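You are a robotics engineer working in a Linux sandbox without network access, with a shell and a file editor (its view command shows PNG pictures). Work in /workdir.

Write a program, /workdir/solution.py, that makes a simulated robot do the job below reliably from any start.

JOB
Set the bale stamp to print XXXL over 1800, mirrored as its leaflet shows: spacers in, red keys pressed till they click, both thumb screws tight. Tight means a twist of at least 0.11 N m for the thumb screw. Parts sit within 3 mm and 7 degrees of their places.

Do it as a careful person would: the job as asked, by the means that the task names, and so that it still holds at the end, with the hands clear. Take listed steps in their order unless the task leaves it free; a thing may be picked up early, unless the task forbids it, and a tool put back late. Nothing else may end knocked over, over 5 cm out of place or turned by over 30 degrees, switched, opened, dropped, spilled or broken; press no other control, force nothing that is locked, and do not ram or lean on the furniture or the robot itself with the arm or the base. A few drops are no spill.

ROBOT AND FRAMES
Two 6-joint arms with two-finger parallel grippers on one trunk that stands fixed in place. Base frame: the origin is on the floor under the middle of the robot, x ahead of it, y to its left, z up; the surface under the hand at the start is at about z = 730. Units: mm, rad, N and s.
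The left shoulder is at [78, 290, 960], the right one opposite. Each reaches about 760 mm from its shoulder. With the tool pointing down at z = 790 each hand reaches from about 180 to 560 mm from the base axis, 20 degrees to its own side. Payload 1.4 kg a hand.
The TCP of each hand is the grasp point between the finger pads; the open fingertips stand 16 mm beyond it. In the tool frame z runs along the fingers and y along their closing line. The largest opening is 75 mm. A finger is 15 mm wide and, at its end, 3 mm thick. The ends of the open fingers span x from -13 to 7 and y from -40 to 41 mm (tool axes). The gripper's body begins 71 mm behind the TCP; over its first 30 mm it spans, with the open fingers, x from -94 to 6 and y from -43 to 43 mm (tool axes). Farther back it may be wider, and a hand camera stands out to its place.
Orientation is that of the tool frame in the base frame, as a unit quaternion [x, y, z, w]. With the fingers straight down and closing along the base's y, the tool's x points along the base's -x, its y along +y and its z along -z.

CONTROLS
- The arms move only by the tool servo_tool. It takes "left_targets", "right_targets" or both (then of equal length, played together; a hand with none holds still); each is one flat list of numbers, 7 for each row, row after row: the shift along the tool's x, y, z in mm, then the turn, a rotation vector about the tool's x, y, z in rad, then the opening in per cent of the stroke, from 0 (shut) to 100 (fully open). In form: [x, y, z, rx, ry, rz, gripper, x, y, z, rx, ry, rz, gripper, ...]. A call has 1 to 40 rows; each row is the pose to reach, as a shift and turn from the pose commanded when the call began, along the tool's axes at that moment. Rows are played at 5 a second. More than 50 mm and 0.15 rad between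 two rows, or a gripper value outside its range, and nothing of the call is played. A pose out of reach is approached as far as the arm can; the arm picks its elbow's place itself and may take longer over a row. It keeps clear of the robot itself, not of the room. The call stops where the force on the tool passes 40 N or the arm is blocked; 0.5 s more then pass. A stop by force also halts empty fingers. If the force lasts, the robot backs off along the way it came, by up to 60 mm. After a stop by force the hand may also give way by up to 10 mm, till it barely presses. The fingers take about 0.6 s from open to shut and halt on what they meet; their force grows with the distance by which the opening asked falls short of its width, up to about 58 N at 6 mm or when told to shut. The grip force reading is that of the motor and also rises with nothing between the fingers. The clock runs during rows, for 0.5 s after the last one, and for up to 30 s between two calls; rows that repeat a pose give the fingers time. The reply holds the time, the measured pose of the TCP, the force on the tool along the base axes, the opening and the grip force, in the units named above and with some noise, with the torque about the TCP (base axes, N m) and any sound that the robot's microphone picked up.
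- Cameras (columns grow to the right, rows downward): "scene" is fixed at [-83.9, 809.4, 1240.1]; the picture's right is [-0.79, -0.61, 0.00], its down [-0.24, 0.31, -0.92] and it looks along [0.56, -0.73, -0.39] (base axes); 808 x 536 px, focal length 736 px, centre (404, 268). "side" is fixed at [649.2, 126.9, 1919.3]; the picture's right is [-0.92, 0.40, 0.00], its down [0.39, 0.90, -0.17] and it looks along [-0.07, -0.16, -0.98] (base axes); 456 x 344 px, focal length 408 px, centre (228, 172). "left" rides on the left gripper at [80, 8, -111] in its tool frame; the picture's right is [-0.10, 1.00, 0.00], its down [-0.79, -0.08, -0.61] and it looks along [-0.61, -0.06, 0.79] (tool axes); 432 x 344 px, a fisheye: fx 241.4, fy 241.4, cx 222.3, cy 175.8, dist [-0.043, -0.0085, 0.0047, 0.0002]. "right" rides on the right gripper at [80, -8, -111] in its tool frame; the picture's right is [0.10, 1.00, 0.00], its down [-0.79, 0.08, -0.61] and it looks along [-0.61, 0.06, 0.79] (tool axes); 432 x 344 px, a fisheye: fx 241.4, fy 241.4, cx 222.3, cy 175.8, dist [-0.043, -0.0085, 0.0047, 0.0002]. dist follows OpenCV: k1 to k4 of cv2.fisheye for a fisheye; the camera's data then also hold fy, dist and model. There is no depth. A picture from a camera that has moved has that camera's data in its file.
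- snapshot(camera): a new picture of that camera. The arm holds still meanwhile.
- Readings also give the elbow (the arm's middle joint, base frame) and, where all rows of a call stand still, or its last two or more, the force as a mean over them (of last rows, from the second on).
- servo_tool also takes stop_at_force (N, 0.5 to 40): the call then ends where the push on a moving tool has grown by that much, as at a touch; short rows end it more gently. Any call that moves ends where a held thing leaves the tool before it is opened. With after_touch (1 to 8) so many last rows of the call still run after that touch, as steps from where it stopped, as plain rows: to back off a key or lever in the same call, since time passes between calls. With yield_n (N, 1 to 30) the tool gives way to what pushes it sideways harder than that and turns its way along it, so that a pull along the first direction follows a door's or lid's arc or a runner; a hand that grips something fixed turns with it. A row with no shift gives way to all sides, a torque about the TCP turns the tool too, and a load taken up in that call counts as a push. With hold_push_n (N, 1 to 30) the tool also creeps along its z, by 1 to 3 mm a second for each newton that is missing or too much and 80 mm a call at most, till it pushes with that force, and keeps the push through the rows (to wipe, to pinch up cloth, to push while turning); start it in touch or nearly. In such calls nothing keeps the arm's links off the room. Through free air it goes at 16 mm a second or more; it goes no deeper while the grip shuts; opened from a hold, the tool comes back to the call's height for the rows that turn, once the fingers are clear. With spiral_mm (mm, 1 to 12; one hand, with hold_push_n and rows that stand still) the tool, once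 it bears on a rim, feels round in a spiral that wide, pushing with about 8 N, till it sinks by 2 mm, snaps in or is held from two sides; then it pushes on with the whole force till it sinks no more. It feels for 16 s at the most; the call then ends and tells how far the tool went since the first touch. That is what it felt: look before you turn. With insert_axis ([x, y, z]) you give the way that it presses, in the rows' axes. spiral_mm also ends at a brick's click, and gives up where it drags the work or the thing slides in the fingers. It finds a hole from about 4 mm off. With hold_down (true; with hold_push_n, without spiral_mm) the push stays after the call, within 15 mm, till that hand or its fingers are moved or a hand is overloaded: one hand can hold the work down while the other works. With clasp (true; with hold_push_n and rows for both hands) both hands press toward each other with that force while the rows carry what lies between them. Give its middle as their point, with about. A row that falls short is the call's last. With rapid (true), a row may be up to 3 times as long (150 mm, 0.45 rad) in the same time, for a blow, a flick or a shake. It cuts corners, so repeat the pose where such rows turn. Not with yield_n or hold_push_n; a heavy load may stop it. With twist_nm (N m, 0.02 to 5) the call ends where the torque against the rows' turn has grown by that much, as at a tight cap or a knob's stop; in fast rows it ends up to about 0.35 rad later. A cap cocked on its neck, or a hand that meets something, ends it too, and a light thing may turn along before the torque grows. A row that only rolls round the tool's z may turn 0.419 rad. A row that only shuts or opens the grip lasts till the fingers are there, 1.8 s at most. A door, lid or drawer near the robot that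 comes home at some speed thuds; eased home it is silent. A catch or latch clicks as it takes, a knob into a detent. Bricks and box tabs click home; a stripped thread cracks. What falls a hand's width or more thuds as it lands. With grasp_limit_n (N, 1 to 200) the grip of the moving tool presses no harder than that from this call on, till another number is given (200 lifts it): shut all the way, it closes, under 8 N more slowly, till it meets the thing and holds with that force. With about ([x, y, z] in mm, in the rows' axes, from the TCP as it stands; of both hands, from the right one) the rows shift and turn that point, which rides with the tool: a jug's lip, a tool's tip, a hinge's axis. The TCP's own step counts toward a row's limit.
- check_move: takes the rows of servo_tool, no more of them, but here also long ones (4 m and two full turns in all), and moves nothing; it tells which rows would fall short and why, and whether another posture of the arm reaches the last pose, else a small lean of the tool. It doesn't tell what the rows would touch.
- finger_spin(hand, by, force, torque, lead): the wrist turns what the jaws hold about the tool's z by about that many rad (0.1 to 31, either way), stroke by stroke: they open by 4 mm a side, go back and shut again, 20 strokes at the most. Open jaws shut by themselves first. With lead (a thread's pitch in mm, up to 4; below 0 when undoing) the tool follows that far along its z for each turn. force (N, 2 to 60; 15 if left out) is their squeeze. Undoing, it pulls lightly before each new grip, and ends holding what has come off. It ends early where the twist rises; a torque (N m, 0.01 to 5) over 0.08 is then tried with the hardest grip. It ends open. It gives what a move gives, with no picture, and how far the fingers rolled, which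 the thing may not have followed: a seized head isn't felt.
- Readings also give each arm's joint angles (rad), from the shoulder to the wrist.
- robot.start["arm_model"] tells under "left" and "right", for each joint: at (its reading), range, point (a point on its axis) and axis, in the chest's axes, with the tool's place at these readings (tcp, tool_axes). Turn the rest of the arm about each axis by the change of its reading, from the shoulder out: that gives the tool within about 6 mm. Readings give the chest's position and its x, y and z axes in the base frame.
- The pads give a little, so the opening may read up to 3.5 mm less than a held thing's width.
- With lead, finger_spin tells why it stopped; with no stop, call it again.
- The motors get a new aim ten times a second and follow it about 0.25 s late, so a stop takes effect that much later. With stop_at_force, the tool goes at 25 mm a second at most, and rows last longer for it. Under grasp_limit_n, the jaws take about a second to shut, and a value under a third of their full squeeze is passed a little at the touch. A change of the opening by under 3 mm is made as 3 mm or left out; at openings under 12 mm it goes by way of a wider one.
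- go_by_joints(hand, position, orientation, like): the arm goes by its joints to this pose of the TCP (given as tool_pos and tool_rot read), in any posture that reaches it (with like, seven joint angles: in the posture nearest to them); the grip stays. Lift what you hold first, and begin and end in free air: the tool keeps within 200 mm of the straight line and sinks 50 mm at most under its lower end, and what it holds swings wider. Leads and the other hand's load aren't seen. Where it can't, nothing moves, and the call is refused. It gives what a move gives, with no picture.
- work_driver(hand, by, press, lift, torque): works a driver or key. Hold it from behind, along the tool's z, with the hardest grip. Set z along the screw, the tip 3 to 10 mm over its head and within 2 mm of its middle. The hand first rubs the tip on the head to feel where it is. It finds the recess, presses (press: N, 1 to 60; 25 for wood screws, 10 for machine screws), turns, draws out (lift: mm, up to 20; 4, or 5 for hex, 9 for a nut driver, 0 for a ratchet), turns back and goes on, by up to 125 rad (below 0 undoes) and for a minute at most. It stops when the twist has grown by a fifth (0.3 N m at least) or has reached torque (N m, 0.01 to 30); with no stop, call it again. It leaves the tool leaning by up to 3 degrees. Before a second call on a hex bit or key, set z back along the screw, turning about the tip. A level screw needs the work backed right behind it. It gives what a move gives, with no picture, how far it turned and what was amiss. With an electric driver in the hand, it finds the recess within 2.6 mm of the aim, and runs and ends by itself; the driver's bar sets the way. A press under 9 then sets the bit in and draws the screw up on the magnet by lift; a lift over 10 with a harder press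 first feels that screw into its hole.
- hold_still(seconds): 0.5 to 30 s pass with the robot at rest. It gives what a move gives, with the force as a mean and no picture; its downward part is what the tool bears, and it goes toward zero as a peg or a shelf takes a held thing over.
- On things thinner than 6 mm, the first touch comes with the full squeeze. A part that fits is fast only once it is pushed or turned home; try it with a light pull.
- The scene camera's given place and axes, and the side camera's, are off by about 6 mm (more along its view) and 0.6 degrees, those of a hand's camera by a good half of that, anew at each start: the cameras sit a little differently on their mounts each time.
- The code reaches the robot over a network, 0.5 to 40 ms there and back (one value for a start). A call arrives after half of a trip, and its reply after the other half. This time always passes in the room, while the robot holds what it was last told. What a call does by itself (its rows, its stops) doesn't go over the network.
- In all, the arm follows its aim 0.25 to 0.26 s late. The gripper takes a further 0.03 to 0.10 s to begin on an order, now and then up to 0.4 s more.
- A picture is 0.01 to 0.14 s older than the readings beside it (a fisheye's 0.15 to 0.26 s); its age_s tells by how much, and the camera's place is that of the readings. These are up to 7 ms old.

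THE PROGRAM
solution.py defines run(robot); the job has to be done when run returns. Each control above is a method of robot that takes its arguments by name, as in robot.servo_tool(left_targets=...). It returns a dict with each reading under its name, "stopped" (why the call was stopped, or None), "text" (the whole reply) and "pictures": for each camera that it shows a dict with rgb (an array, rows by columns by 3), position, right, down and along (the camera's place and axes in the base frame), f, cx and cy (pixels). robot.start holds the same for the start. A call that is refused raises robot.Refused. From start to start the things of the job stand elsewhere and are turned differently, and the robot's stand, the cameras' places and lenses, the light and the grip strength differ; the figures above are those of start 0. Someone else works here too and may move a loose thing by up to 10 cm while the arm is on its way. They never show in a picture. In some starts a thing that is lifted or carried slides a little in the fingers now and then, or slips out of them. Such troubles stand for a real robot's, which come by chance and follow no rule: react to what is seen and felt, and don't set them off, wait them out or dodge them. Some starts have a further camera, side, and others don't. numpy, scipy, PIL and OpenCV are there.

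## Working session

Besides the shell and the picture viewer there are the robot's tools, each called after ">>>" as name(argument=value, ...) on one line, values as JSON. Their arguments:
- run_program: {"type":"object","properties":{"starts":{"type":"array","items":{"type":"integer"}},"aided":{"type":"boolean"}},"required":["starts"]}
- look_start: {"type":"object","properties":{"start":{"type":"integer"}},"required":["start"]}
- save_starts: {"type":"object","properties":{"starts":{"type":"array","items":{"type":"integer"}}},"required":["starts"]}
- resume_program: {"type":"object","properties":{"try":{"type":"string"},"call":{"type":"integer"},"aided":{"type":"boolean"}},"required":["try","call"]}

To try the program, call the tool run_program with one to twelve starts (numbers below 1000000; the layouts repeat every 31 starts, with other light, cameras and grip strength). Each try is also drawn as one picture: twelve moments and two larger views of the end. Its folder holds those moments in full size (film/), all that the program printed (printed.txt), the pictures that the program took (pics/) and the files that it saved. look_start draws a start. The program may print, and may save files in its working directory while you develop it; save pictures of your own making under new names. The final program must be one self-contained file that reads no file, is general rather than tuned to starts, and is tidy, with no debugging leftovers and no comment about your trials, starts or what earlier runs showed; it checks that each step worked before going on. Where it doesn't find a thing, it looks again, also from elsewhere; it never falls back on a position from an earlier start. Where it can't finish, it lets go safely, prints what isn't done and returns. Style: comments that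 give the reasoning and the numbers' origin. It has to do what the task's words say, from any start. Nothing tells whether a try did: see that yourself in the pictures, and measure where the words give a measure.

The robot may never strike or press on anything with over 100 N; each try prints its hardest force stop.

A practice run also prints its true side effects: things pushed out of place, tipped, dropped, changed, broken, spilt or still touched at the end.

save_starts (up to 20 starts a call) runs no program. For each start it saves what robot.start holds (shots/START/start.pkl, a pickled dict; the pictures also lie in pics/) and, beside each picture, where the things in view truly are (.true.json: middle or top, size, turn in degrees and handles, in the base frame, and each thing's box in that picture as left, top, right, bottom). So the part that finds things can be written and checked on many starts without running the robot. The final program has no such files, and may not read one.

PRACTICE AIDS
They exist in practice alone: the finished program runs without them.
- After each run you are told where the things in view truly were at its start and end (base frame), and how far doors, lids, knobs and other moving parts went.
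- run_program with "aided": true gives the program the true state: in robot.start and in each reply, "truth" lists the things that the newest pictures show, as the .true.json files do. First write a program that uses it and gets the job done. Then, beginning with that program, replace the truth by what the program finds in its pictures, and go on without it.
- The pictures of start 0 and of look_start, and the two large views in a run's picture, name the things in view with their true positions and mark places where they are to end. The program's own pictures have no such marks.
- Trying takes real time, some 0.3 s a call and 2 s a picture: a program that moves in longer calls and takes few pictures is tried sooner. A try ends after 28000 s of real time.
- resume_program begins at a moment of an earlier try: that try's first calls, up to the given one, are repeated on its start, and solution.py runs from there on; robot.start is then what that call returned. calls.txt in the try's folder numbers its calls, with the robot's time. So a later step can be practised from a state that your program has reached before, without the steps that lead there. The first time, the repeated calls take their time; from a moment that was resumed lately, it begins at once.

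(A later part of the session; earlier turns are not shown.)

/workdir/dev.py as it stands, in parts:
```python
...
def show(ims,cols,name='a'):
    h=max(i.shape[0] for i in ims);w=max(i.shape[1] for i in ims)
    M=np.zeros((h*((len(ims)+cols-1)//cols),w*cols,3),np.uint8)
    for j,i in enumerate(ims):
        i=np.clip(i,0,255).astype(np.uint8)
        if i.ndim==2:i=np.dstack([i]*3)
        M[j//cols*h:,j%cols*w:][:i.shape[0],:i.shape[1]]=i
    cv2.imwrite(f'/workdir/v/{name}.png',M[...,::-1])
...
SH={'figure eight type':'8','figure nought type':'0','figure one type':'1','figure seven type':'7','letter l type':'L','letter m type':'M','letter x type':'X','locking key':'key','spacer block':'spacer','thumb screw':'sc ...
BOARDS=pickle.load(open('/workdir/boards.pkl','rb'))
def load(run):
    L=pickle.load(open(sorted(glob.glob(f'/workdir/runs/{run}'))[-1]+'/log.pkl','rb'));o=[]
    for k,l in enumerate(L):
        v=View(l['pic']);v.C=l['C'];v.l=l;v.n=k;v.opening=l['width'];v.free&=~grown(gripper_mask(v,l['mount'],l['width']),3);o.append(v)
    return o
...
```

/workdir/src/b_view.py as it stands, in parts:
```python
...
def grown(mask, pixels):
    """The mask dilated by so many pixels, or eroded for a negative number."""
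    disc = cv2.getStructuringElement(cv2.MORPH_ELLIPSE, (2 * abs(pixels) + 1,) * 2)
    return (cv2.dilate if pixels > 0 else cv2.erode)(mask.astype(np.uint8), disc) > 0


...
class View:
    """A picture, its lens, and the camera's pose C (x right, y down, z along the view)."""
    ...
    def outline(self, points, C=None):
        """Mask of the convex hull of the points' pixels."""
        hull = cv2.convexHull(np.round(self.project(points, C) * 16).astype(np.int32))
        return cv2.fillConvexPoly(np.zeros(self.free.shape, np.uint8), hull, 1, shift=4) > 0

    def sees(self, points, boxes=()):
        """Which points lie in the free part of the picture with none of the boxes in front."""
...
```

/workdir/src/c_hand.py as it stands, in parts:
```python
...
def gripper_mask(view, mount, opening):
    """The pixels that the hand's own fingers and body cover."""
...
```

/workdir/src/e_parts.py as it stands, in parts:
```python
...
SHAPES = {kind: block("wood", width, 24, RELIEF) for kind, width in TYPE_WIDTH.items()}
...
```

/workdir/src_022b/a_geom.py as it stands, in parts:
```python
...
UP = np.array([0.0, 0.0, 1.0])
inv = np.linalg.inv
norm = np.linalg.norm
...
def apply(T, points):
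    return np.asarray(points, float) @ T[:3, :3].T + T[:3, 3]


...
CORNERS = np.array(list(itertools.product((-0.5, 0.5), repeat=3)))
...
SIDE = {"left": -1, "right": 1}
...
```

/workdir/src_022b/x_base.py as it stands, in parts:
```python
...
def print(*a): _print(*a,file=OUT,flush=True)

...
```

View /workdir/v/a.png

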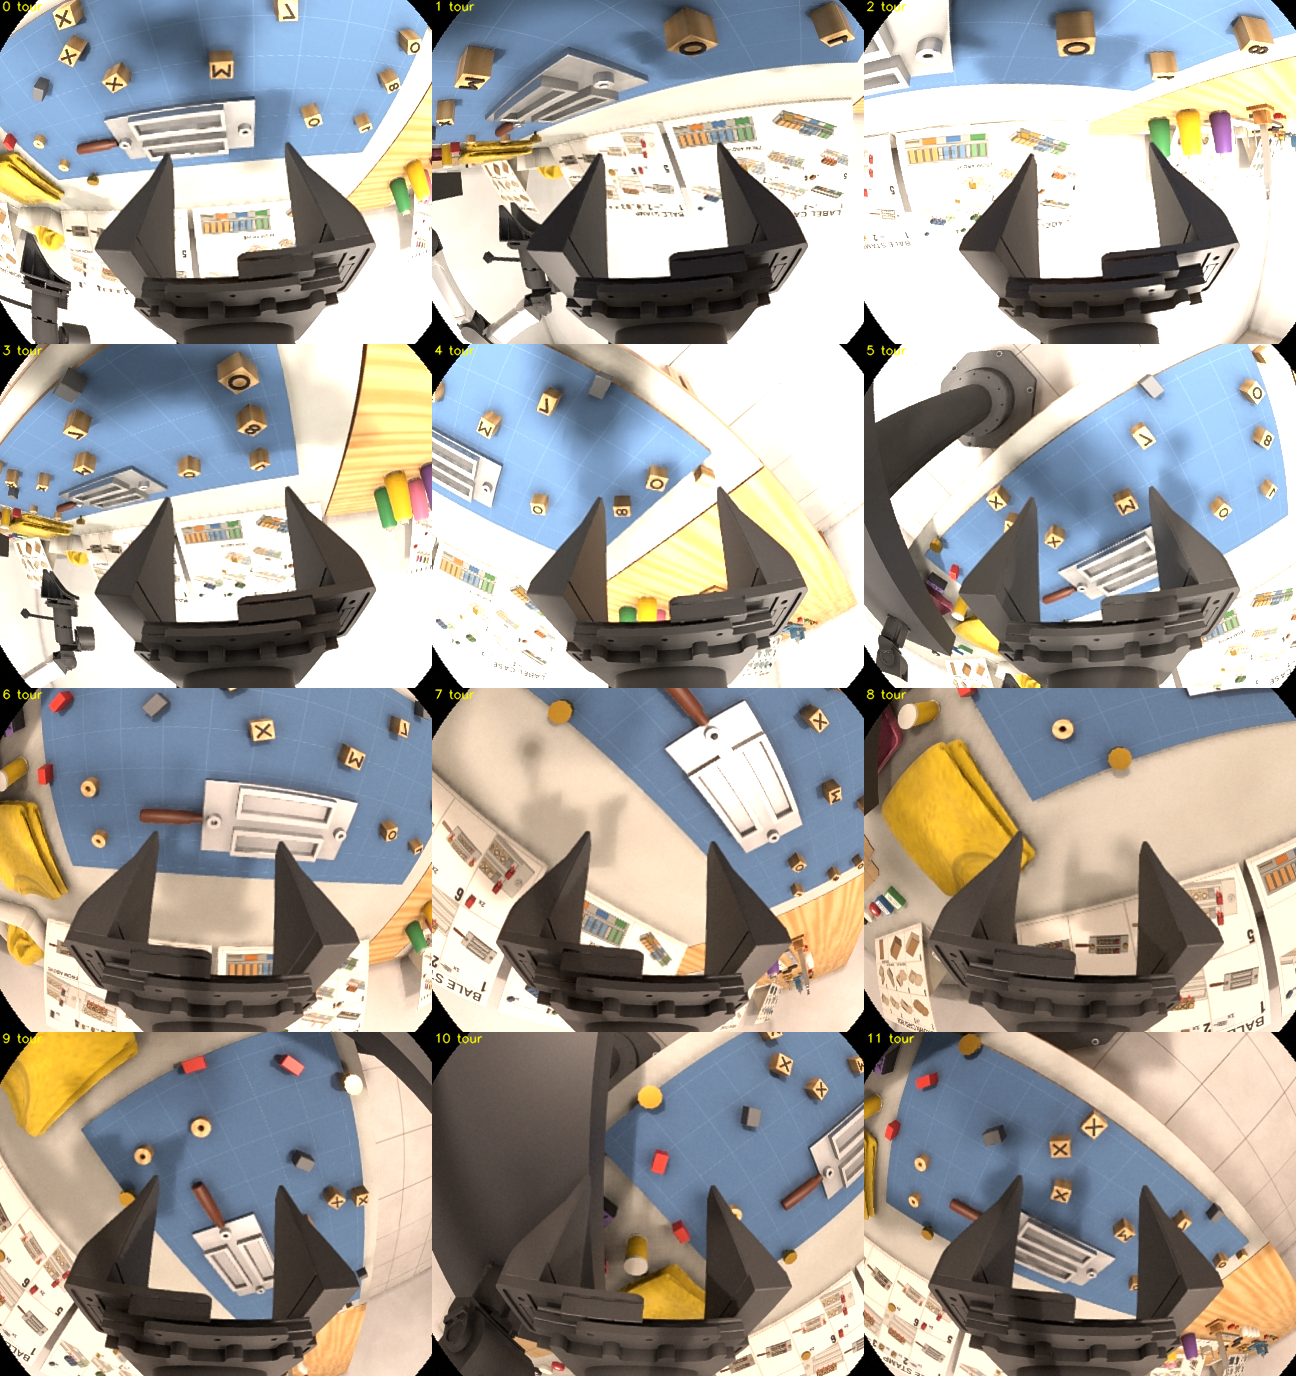

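```bash
cd /workdir; cat > t30.py <<'E'
from dev import *
out={}
for r in sorted(glob.glob('runs/02[25]_start*')+glob.glob('runs/017_start*')):
    if not os.path.exists(r+'/log.pkl'): continue
    L=pickle.load(open(r+'/log.pkl','rb'))[:12];s=int(r.split('start')[1]);W=BOARDS[s%31]
    if any(k[0]==s for k in out): continue
    for cam in SIDE:
        d=collections.defaultdict(list)
        for l in L:
            if l['cam']!=cam: continue
            v=View(l['pic']);v.C=l['C'];v.free&=~grown(gripper_mask(v,l['mount'],l['width']),6);raw=l['pic']['rgb'].astype(np.float32)
            d['rawboard'].append(raw[grown(v.blue&v.free,-3)][::50])
            for t in l['truth']:
                k=SH.get(t['name'])
                if not k: continue
                p=apply(inv(W),t['centre'])+(k=='screw')*5*UP
                if norm(p-v.C[:3,3])>380 or not v.sees(p+CORNERS*20).all() or t['tilt']>3: continue
                m=v.outline(p+CORNERS*(8 if k=='screw' else 11));px=v.rgb[m]
                mat=SHAPES[k].material
                if mat=='wood': px=px[px[:,0]>np.median(px[:,0])]
                d[mat].append(px)
        out[s,cam]={k:np.vstack(x) for k,x in d.items()}
        line='%3d %s board %s'%(s,cam[0],np.median(out[s,cam]['rawboard'],0))
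        for k in('wood','brass','red','slate'):
            if k in d:
                lr=np.log(out[s,cam][k]+8);u=np.percentile(lr[:,0]-lr[:,1],[15,50,85]);w=np.percentile(lr[:,1]-lr[:,2],[15,50,85])
                line+=' | %s u%d,%d,%d v%d,%d,%d'%(k[:2],*u*100,*w*100)
        print(line)
E
python t30.py
```

```text
  0 l board [ 77. 102. 130.] | wo u8,10,13 v25,29,34 | br u19,20,21 v95,98,100 | re u90,102,106 v2,6,13
  0 r board [ 79. 107. 143.] | wo u8,10,13 v22,26,33 | br u-5,18,20 v24,86,93 | re u69,82,90 v-7,5,9 | sl u-8,-6,-4 v-5,-2,0
 12 l board [ 67.  84. 106.] | wo u9,11,13 v26,30,33 | br u19,20,21 v93,96,98 | re u74,90,102 v-7,2,10 | sl u-9,-7,-6 v-7,-3,-2
 12 r board [ 71.  87. 108.] | wo u7,9,12 v23,27,32 | br u-15,18,20 v27,95,98 | re u68,82,95 v-10,6,9 | sl u-8,-6,-5 v-9,-4,-2
 16 l board [ 59.  81. 107.] | wo u10,12,15 v26,30,34 | sl u-9,-8,-7 v-7,-4,-2
 16 r board [ 58.  78. 104.] | wo u10,12,14 v25,29,33 | br u18,21,21 v83,94,99 | re u88,92,102 v-7,5,11 | sl u-8,-6,-5 v-6,-2,-1
  2 l board [ 69.  89. 113.] | wo u8,11,14 v24,29,34 | sl u-9,-7,-5 v-7,-3,-1
  2 r board [ 74.  94. 120.] | wo u8,11,13 v25,29,33 | br u11,18,21 v75,84,95 | re u73,85,92 v-7,5,10 | sl u-10,-7,-5 v-8,-3,-1
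 20 l board [ 61.  82. 107.] | wo u10,12,14 v26,30,35 | re u93,96,100 v-8,6,14 | sl u-7,-6,-5 v-5,-2,0
 20 r board [ 76.5 100.  129. ] | wo u8,10,13 v21,25,33 | br u15,18,20 v82,91,93 | re u72,81,93 v-5,6,9 | sl u-10,-7,-5 v-9,-3,-1
 30 l board [ 57.  77. 103.] | wo u11,12,15 v26,30,34 | br u19,20,21 v91,96,99 | re u86,93,98 v-9,8,13 | sl u-10,-6,-4 v-9,-3,-1
 30 r board [ 62.  83. 107.] | wo u9,11,14 v24,28,33 | br u15,16,19 v81,89,92 | re u69,84,99 v-13,0,7 | sl u-11,-6,-4 v-9,-5,-1
 17 l board [ 65.  86. 109.] | wo u9,11,13 v24,29,33 | br u16,20,21 v87,97,99 | re u75,82,88 v10,12,18
 17 r board [ 73.  91. 112.] | wo u8,11,15 v25,30,36 | br u11,16,18 v81,90,94 | re u62,67,85 v5,7,13 | sl u-8,-6,-5 v-4,-2,0
 21 l board [ 59.  78. 107.] | wo u9,12,15 v23,29,33 | br u6,17,20 v72,81,95
 21 r board [ 67.  86. 112.] | wo u9,12,14 v26,30,34 | br u15,19,21 v81,92,96 | re u76,95,105 v-5,7,10 | sl u-7,-5,-4 v-6,-1,0
 28 l board [ 64.  86. 112.] | wo u10,12,14 v24,29,33 | br u22,22,22 v95,97,99 | re u67,91,100 v-4,5,10 | sl u-8,-5,-4 v-8,-2,-1
 28 r board [ 63.  88. 118.] | wo u10,11,14 v26,29,33 | br u12,13,15 v80,85,88 | re u73,85,90 v-8,6,11 | sl u-9,-6,-5 v-5,-2,-1
  7 l board [ 90. 120. 157.] | wo u6,9,12 v22,26,31 | re u81,89,93 v5,9,11 | sl u-10,-8,-6 v-9,-5,-3
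  7 r board [ 80. 107. 143.] | wo u9,10,12 v25,29,33 | br u11,17,20 v72,82,88 | re u58,74,86 v-6,5,9 | sl u-13,-9,-6 v-15,-9,-2
  9 l board [ 93. 119. 150.] | wo u6,10,12 v24,29,33 | re u84,90,96 v-5,0,10 | sl u-10,-7,-6 v-10,-5,-2
  9 r board [ 88. 116. 148.] | wo u6,9,11 v22,26,31 | br u15,20,21 v88,91,96 | re u65,80,87 v-5,6,10
 31 l board [ 76. 107. 146.] | wo u9,12,14 v24,29,34 | br u19,20,21 v89,93,97 | re u91,102,107 v0,6,11
 31 r board [ 72. 100. 139.] | wo u10,11,14 v24,28,33 | br u1,19,21 v55,88,95 | re u72,84,92 v-7,5,9 | sl u-8,-6,-5 v-5,-3,-1
 35 l board [ 85. 112. 147.] | wo u7,10,12 v25,28,33 | br u17,20,20 v80,90,92
 35 r board [ 84. 115. 152.] | wo u7,9,11 v22,27,31 | br u-3,14,18 v22,87,91 | re u65,74,87 v-3,7,10 | sl u-8,-6,-6 v-6,-2,-1
 37 l board [118. 147. 184.] | wo u-3,8,11 v22,27,32 | sl u-8,-7,-6 v-5,-3,-2
 37 r board [ 96. 115. 139.] | wo u1,5,9 v20,24,29 | br u-13,17,21 v1,93,96 | re u46,85,93 v-2,7,13 | sl u-7,-6,-5 v-5,-2,-1
 38 l board [ 65.  81. 101.] | wo u9,11,13 v26,30,34 | re u86,92,96 v10,14,15 | sl u-9,-7,-6 v-8,-3,-1
 38 r board [ 71.  94. 122.] | wo u9,11,13 v25,29,32 | br u7,18,20 v75,86,94 | re u64,80,91 v-4,6,10 | sl u-12,-8,-6 v-13,-6,-2
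 40 l board [ 69.  93. 119.] | wo u9,11,14 v24,29,35 | re u87,94,99 v-5,-1,9 | sl u-11,-8,-6 v-9,-4,-1
 40 r board [ 71.  94. 123.] | wo u9,11,14 v22,27,33 | br u17,21,22 v88,92,100 | re u64,86,95 v-3,7,11
 42 l board [ 65.  90. 120.] | wo u11,12,15 v28,31,35 | re u77,90,95 v-10,1,10
 42 r board [ 64.  88. 117.] | wo u10,12,15 v26,31,35 | br u17,20,21 v79,91,95 | re u80,88,100 v-9,1,8 | sl u-11,-6,-4 v-10,-2,0
 48 l board [ 66.  83. 103.] | wo u8,10,13 v24,29,34 | br u16,20,21 v88,101,103 | re u72,84,91 v11,14,20
 48 r board [69. 84. 97.] | wo u8,10,13 v26,31,39 | br u15,17,19 v84,95,98 | re u61,68,84 v6,8,15 | sl u-7,-6,-5 v-4,-2,-1
 52 l board [ 57.  80. 112.] | wo u10,12,14 v25,29,33 | br u15,21,23 v78,91,95
 52 r board [ 62.  85. 118.] | wo u10,12,14 v28,30,33 | br u17,19,21 v81,92,93 | re u81,96,109 v-6,2,8 | sl u-9,-6,-4 v-7,-2,0
 54 l board [ 67.  86. 105.] | wo u9,11,14 v25,30,35 | sl u-9,-7,-6 v-8,-3,-1
 54 r board [ 69.  95. 118.] | wo u10,11,14 v26,30,34 | br u18,20,21 v84,94,98 | re u68,84,94 v-3,7,12 | sl u-9,-6,-5 v-6,-2,-1
```

```bash
cd /workdir; cat > t31.py <<'E'
from dev import *
L=pickle.load(open('runs/025_start37/log.pkl','rb'))[:50];pickle.dump(L,open('/tmp/l37.pkl','wb'))
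print([(k,l['tag'],l['cam'][0]) for k,l in enumerate(L) if l['tag']!='tour'])
o=[]
for k in (0,5,11,13,14,15):
    l=L[k];v=View(l['pic']);m=v.materials
    o+=[l['pic']['rgb'][:230],np.dstack([m['wood'],m['brass'],v.glare])[:230]*255]
show(o,4)
E
python t31.py; grep '^  look' runs/025_start37/out.txt | head -24 | cut -c1-100
```

```text
[(12, 'visit', 'l'), (13, 'visit', 'l'), (14, 'visit', 'l'), (15, 'visit', 'l'), (16, 'visit', 'l'), (17, 'visit', 'l'), (18, 'visit', 'l'), (19, 'visit', 'l'), (20, 'visit', 'l'), (21, 'visit', 'r'), (34, 'study', 'l'), (35, 'study', 'l'), (36, 'take', 'r'), (37, 'carry', 'r'), (38, 'put_down', 'r'), (39, 'drag', 'r'), (40, 'drag', 'r'), (41, 'take', 'r'), (42, 'carry', 'r'), (43, 'set_block', 'r'), (44, 'take', 'r')]
  look 0 l tour [ 15.97 -13.5    4.17] 0.74 0.00 None 
  look 1 l tour [-7.47 -3.27 -1.15] 0.47 0.00 None 
  look 2 l tour [-0.64  0.11  1.04] 0.66 0.00 None 
  look 3 l tour [ 0.53 -0.76 -0.73] 0.72 0.00 None 
  look 4 l tour [ 0.27 -0.36 -0.48] 0.72 0.00 None 
  look 5 l tour [ 0.2   0.38 -0.56] 0.79 0.00 None 
  look 6 r tour [ 6.75 -8.34  1.41] 0.58 0.00 None 
  look 7 r tour [-0.19 -2.5  -0.23] 0.61 0.00 None 
  look 8 r tour [-0.44  1.05  1.45] 0.74 0.00 None 
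  look 9 r tour [0.25 0.2  0.62] 0.43 0.00 None 
  look 10 r tour [ 1.5   0.86 -1.01] 0.67 0.00 None 
  look 11 r tour [-0.73  0.24  1.39] 0.64 0.00 None 
  look 12 l visit [-0.4   2.36  1.62] 0.60 0.00 [-0.98 60.12  0.29] STALE
  look 13 l visit [1.58 0.22 0.07] 0.82 0.23 [-0.98 60.12  0.29] STALE
  look 14 l visit [-0.03 -1.   -0.74] 0.64 0.00 [-0.98 60.12  0.29] STALE
  look 15 l visit [-0.37 -0.76  0.52] 0.35 0.52 [-0.07 59.8  -0.06] STALE
  look 16 l visit [-1.15 -1.31  0.55] 0.49 0.52 [-0.1  59.48 -0.1 ] STALE
  look 17 l visit [-0.53 -0.35  1.48] 0.81 0.00 [-0.1  59.48 -0.1 ] STALE
  look 18 l visit [-1.31 -0.58  0.77] 0.44 0.77 [-0.23 59.88 -0.12] STALE
  look 19 l visit [ 0.18  1.26 -1.27] 0.59 0.79 [-0.27 60.4   0.12] STALE
  look 20 l visit [-0.75 -0.5   0.81] 0.58 0.00 [-0.27 60.4   0.12] STALE
  look 21 r visit [-0.21  0.75 -0.4 ] 0.67 0.23 [-0.27 60.4   0.12] STALE
  look 22 r tour [ 0.9   0.13 -0.63] 0.58 0.82 [-0.72 60.   -0.07] 
  look 23 r tour [0.04 0.53 0.32] 0.69 0.53 [-1.3  60.18 -0.01] 
```

View /workdir/v/a.png

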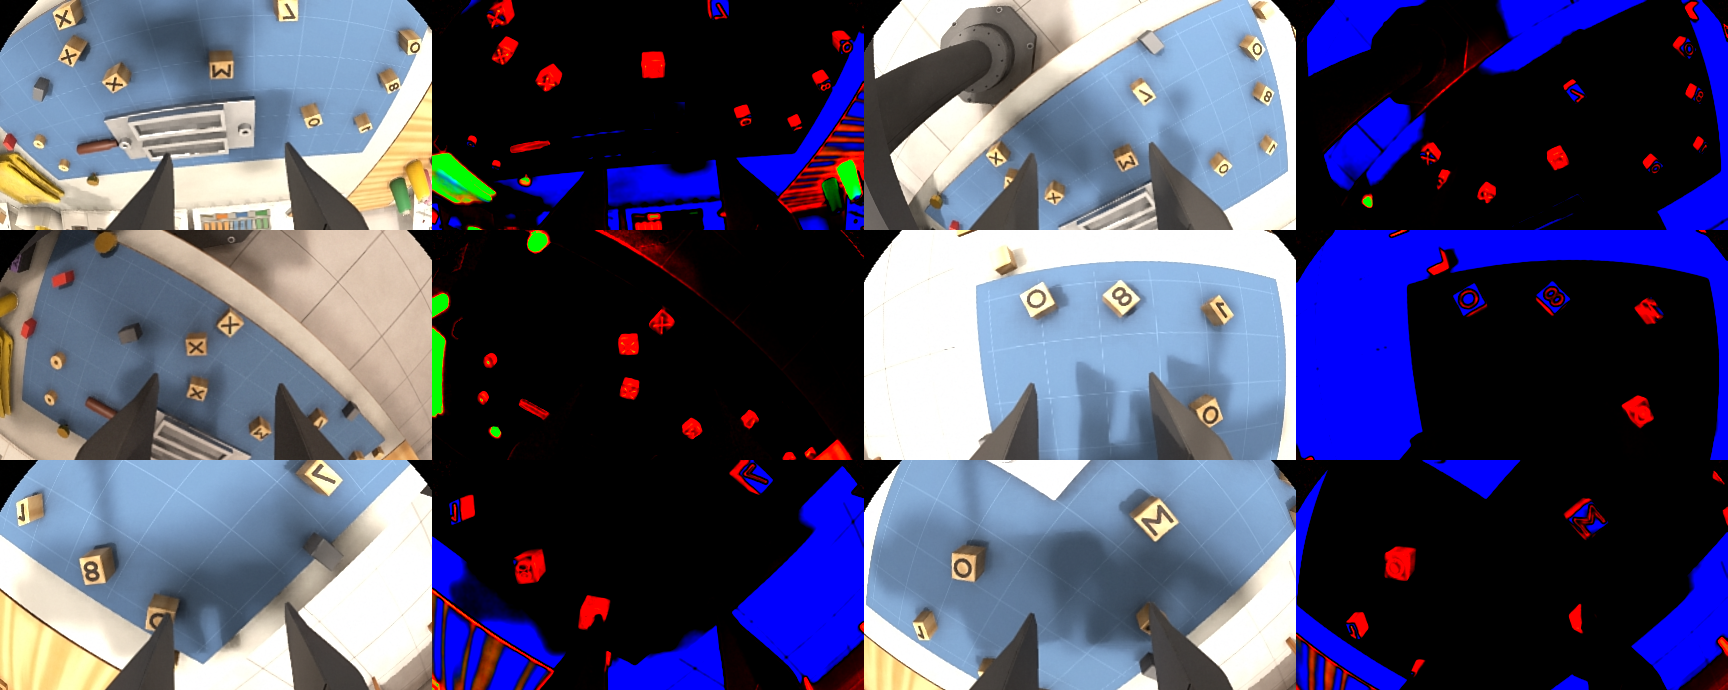

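```bash
cd /workdir && ls && wc -l src/*.py && cat mk.sh && cat src/x_dev.py && free -m
```

```text
boards.pkl
cal20.pkl
cal22.pkl
dev.py
dry.py
e1.py
ed.py
fit0.pkl
fit0.py
fit1.py
fit2.py
glyphs.pkl
inhand.py
kin0.py
lg.sh
lint.py
lv.py
mk.sh
mont.py
noughts.pkl
noughts2.pkl
np.pkl
out.txt
ov.py
pics
plansim.py
resurvey.py
rows.py
runs
shots
solution.py
src
src_022b
start0
t1.py
t10.py
t11.py
t12.py
t13.py
t14.py
t15.py
t16.py
t17.py
t18.py
t19.py
t2.py
t20.py
t21.py
t22.py
t23.py
t24.py
t25.py
t26.py
t27.py
t28.py
t29.py
t3.py
t30.py
t31.py
t4.py
t5.py
t6.py
t7.py
t8.py
t9.py
tr.py
tru.py
v
   182 src/a_geom.py
   202 src/b_view.py
    82 src/c_hand.py
   148 src/d_bench.py
   354 src/e_parts.py
   224 src/f_arm.py
    68 src/g_room.py
   342 src/h_bench.py
   218 src/i_plan.py
    82 src/j_drag.py
   432 src/k_job.py
    22 src/x2.py
    17 src/x3.py
    18 src/x4.py
    18 src/x5.py
    11 src/x6.py
    13 src/x7.py
    84 src/x_base.py
    93 src/x_dev.py
    17 src/y.py
  2627 total
#!/bin/bash
# builds solution.py from the library and an experiment
cd /workdir; cat src/[a-w]_*.py "$@" > solution.py
import pickle,time,traceback
np.set_printoptions(precision=2,suppress=True,linewidth=200)
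LOG=[];OUT=open('out.txt','w')
SH={'figure eight type':'8','figure nought type':'0','figure one type':'1','figure seven type':'7','letter l type':'L','letter m type':'M','letter x type':'X','locking key':'key','spacer block':'spacer','thumb screw':'screw'}
def say(*a):
    print(*a,file=OUT,flush=True)
    if a[0] in('TROUBLE','undone'): print(len(LOG),end=' ')
class S: calls=0
class Spy:
    def __init__(s,r): s.r=r
    def __getattr__(s,k): return getattr(s.r,k)
    def snapshot(s,camera):
        S.calls+=1;S.last=s.r.snapshot(camera=camera);return S.last
    def go_by_joints(s,**k):
        S.calls+=1;return s.r.go_by_joints(**k)
    def servo_tool(s,**k):
        S.calls+=1;r=s.r.servo_tool(**k)
        if r['stopped'] or r.get('heard'): say('EVENT',r['time_s'],r['stopped'],r.get('heard'))
        return r
def rep(A,tag):
    r=A.reply;h=A.hand
    say(' ',tag,h[0],r['time_s'],'at',A.tool[:3,3],'F',r[h+'_contact_force'],'M',r[h+'_ft_torque'],'w',A.width)
def peek(B,A):
    r=B.robot.snapshot(camera=A.hand)
    if not r.get('truth'): return
    s=[t for t in r['truth'] if t['name']=='thumb screw'];W=pose(np.round(B.board[:3,3]/5)*5,rz(np.round(yaw_of(B.board)/(45*DEG))*45*DEG))
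    if s: say('    peek',(A.tool@A.held)[:3,3],[(t['centre'],t['tilt']) for t in s if t['centre'][2]>762])
_look=Bench.look
def look(B,A,*a,**k):
    S.B=B;C=A.expected_camera(A.q)[0];v=_look(B,A,*a,**k);tag=[f.name for f in traceback.extract_stack()[:-1] if not f.name.startswith(('look','close_up'))][-1]
    LOG.append(dict(cam=A.hand,pic=S.last['pictures'][A.hand],q=A.q,width=A.width,truth=S.last.get('truth'),C=v.C,H=B.holder,tag=tag,mount=A.mount(),tool=A.tool,W=B.board,
        held=(A.part.kind,A.held.copy()) if A.part else None,parts=[(p.kind,p.T.copy(),p.seat) for p in B.lying()],slab=B.slabs()))
    say('  look',v.number,A.hand[0],tag,gap(C@inv(A.mount()),v.C@inv(A.mount()))[:3],'%.2f %.2f'%(v.board_share,v.holder_share),None if B.holder is None else gap(np.eye(4),B.holder)[[0,1,5]]*[1,1,1/DEG],'STALE'*int(B.stale and tag!='tour'))
    return v
Bench.look=look
_land=Arm.land
def land(A,T,height=12.0,way=None,free=True,**k):
    off=_land(A,T,height,way,free,**k);tag=[f.name for f in traceback.extract_stack()[:-1] if f.name!='go'][-1]
    if norm(off)>3: say('    land',A.hand[0],tag,'h%.0f'%height,'off',off.round(1),'lag',(1e3*(A.q-A.goal-A.lead)).round().astype(int),A.reply[A.hand+'_contact_force'],A.q)
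    return off
Arm.land=land
_survey=Bench.survey
def survey(B):
    _survey(B);say('survey',' '.join('%s%s(%.0f,%.0f)%.2f'%(p.kind,'' if p.T[2,2]>.9 else '^',*p.place[:2],p.score) for p in B.parts if p.seat is None),'seated',sorted(p.seat for p in B.parts if p.seat is not None))
Bench.survey=survey
import copy,os
_step=Job.step;STATES=[]
def step(B):
    for A in B.arms: A.reply={k:v for k,v in A.reply.items() if k!='pictures'}
    STATES.append((S.calls,copy.deepcopy(B.__dict__,{id(B.robot):0,id(B.fixed):B.fixed})));say('step at call',S.calls);return _step(B)
Job.step=step
def plain(o):
    if isinstance(o,(Arm,Part,HeightMap)): return ('@',type(o).__name__,plain(o.__dict__))
    if isinstance(o,dict): return {k:plain(v) for k,v in o.items() if k!='other'}
    if isinstance(o,list): return [plain(v) for v in o]
    return o
def revive(o,robot):
    if isinstance(o,tuple) and len(o)==3 and isinstance(o[0],str) and o[0]=='@':
        x=object.__new__(globals()[o[1]]);x.__dict__=revive(o[2],robot);return x
    if isinstance(o,dict): return {k:robot if k=='robot' else revive(v,robot) for k,v in o.items()}
    if isinstance(o,list): return [revive(v,robot) for v in o]
    return o
def resume(run,call):
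    def init(B,robot):
        B.__dict__=revive(dict(pickle.load(open(f'/workdir/runs/{run}/states.pkl','rb')))[call],robot);S.calls=call
        B.arms[1].other,B.arms[0].other=B.arms
        if B.working: B.working=[A for A in B.arms if A.hand==B.working.hand][0]
        for A in B.arms:
            if A.part: A.part=min(B.parts,key=lambda p:norm(p.T-A.part.T))
    Job.__init__=init
_run=run
def run(robot):
    t0=time.time()
    try: _run(Spy(robot))
    finally: pickle.dump([(c,plain(d)) for c,d in STATES],open('states.pkl','wb'));pickle.dump(LOG,open('log.pkl','wb'));print(round(time.time()-t0),round(time.process_time()))
def trace(names,z=62):
    _play=Arm.play
    def play(A,*a,**k):
        r=_play(A,*a,**k)
        if A.tool[2,3]<z and hasattr(S,'B'):
            s=A.robot.snapshot(camera=A.hand);h=[t for t in s['truth'] if 'holder' in t['name']]
            if h:
                H=pose(np.array(h[0]['centre'])*[1,1,0]+[0,0,740],rz(h[0]['yaw']*DEG))
                say('   T',traceback.extract_stack()[-2].name,(inv(S.B.holder)@A.tool)[:3,3].round(1),A.reply[A.hand+'_contact_force'],A.width,[(SH[t['name']],apply(inv(H),t['centre']).round(1).tolist(),t['tilt']) for t in s['truth'] if SH.get(t['name']) in names and t['centre'][2]>754])
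        return r
    Arm.play=play
def steps(n):
    global _run
    def _run(robot):
        job=Job(robot)
        for _ in range(n):
            try: job.step()
            except Trouble as t: say('TROUBLE',t);job.stale=True
               total        used        free      shared  buff/cache   available
Mem:            3984         364        1687          13        2158        3620
Swap:              0           0           0
```

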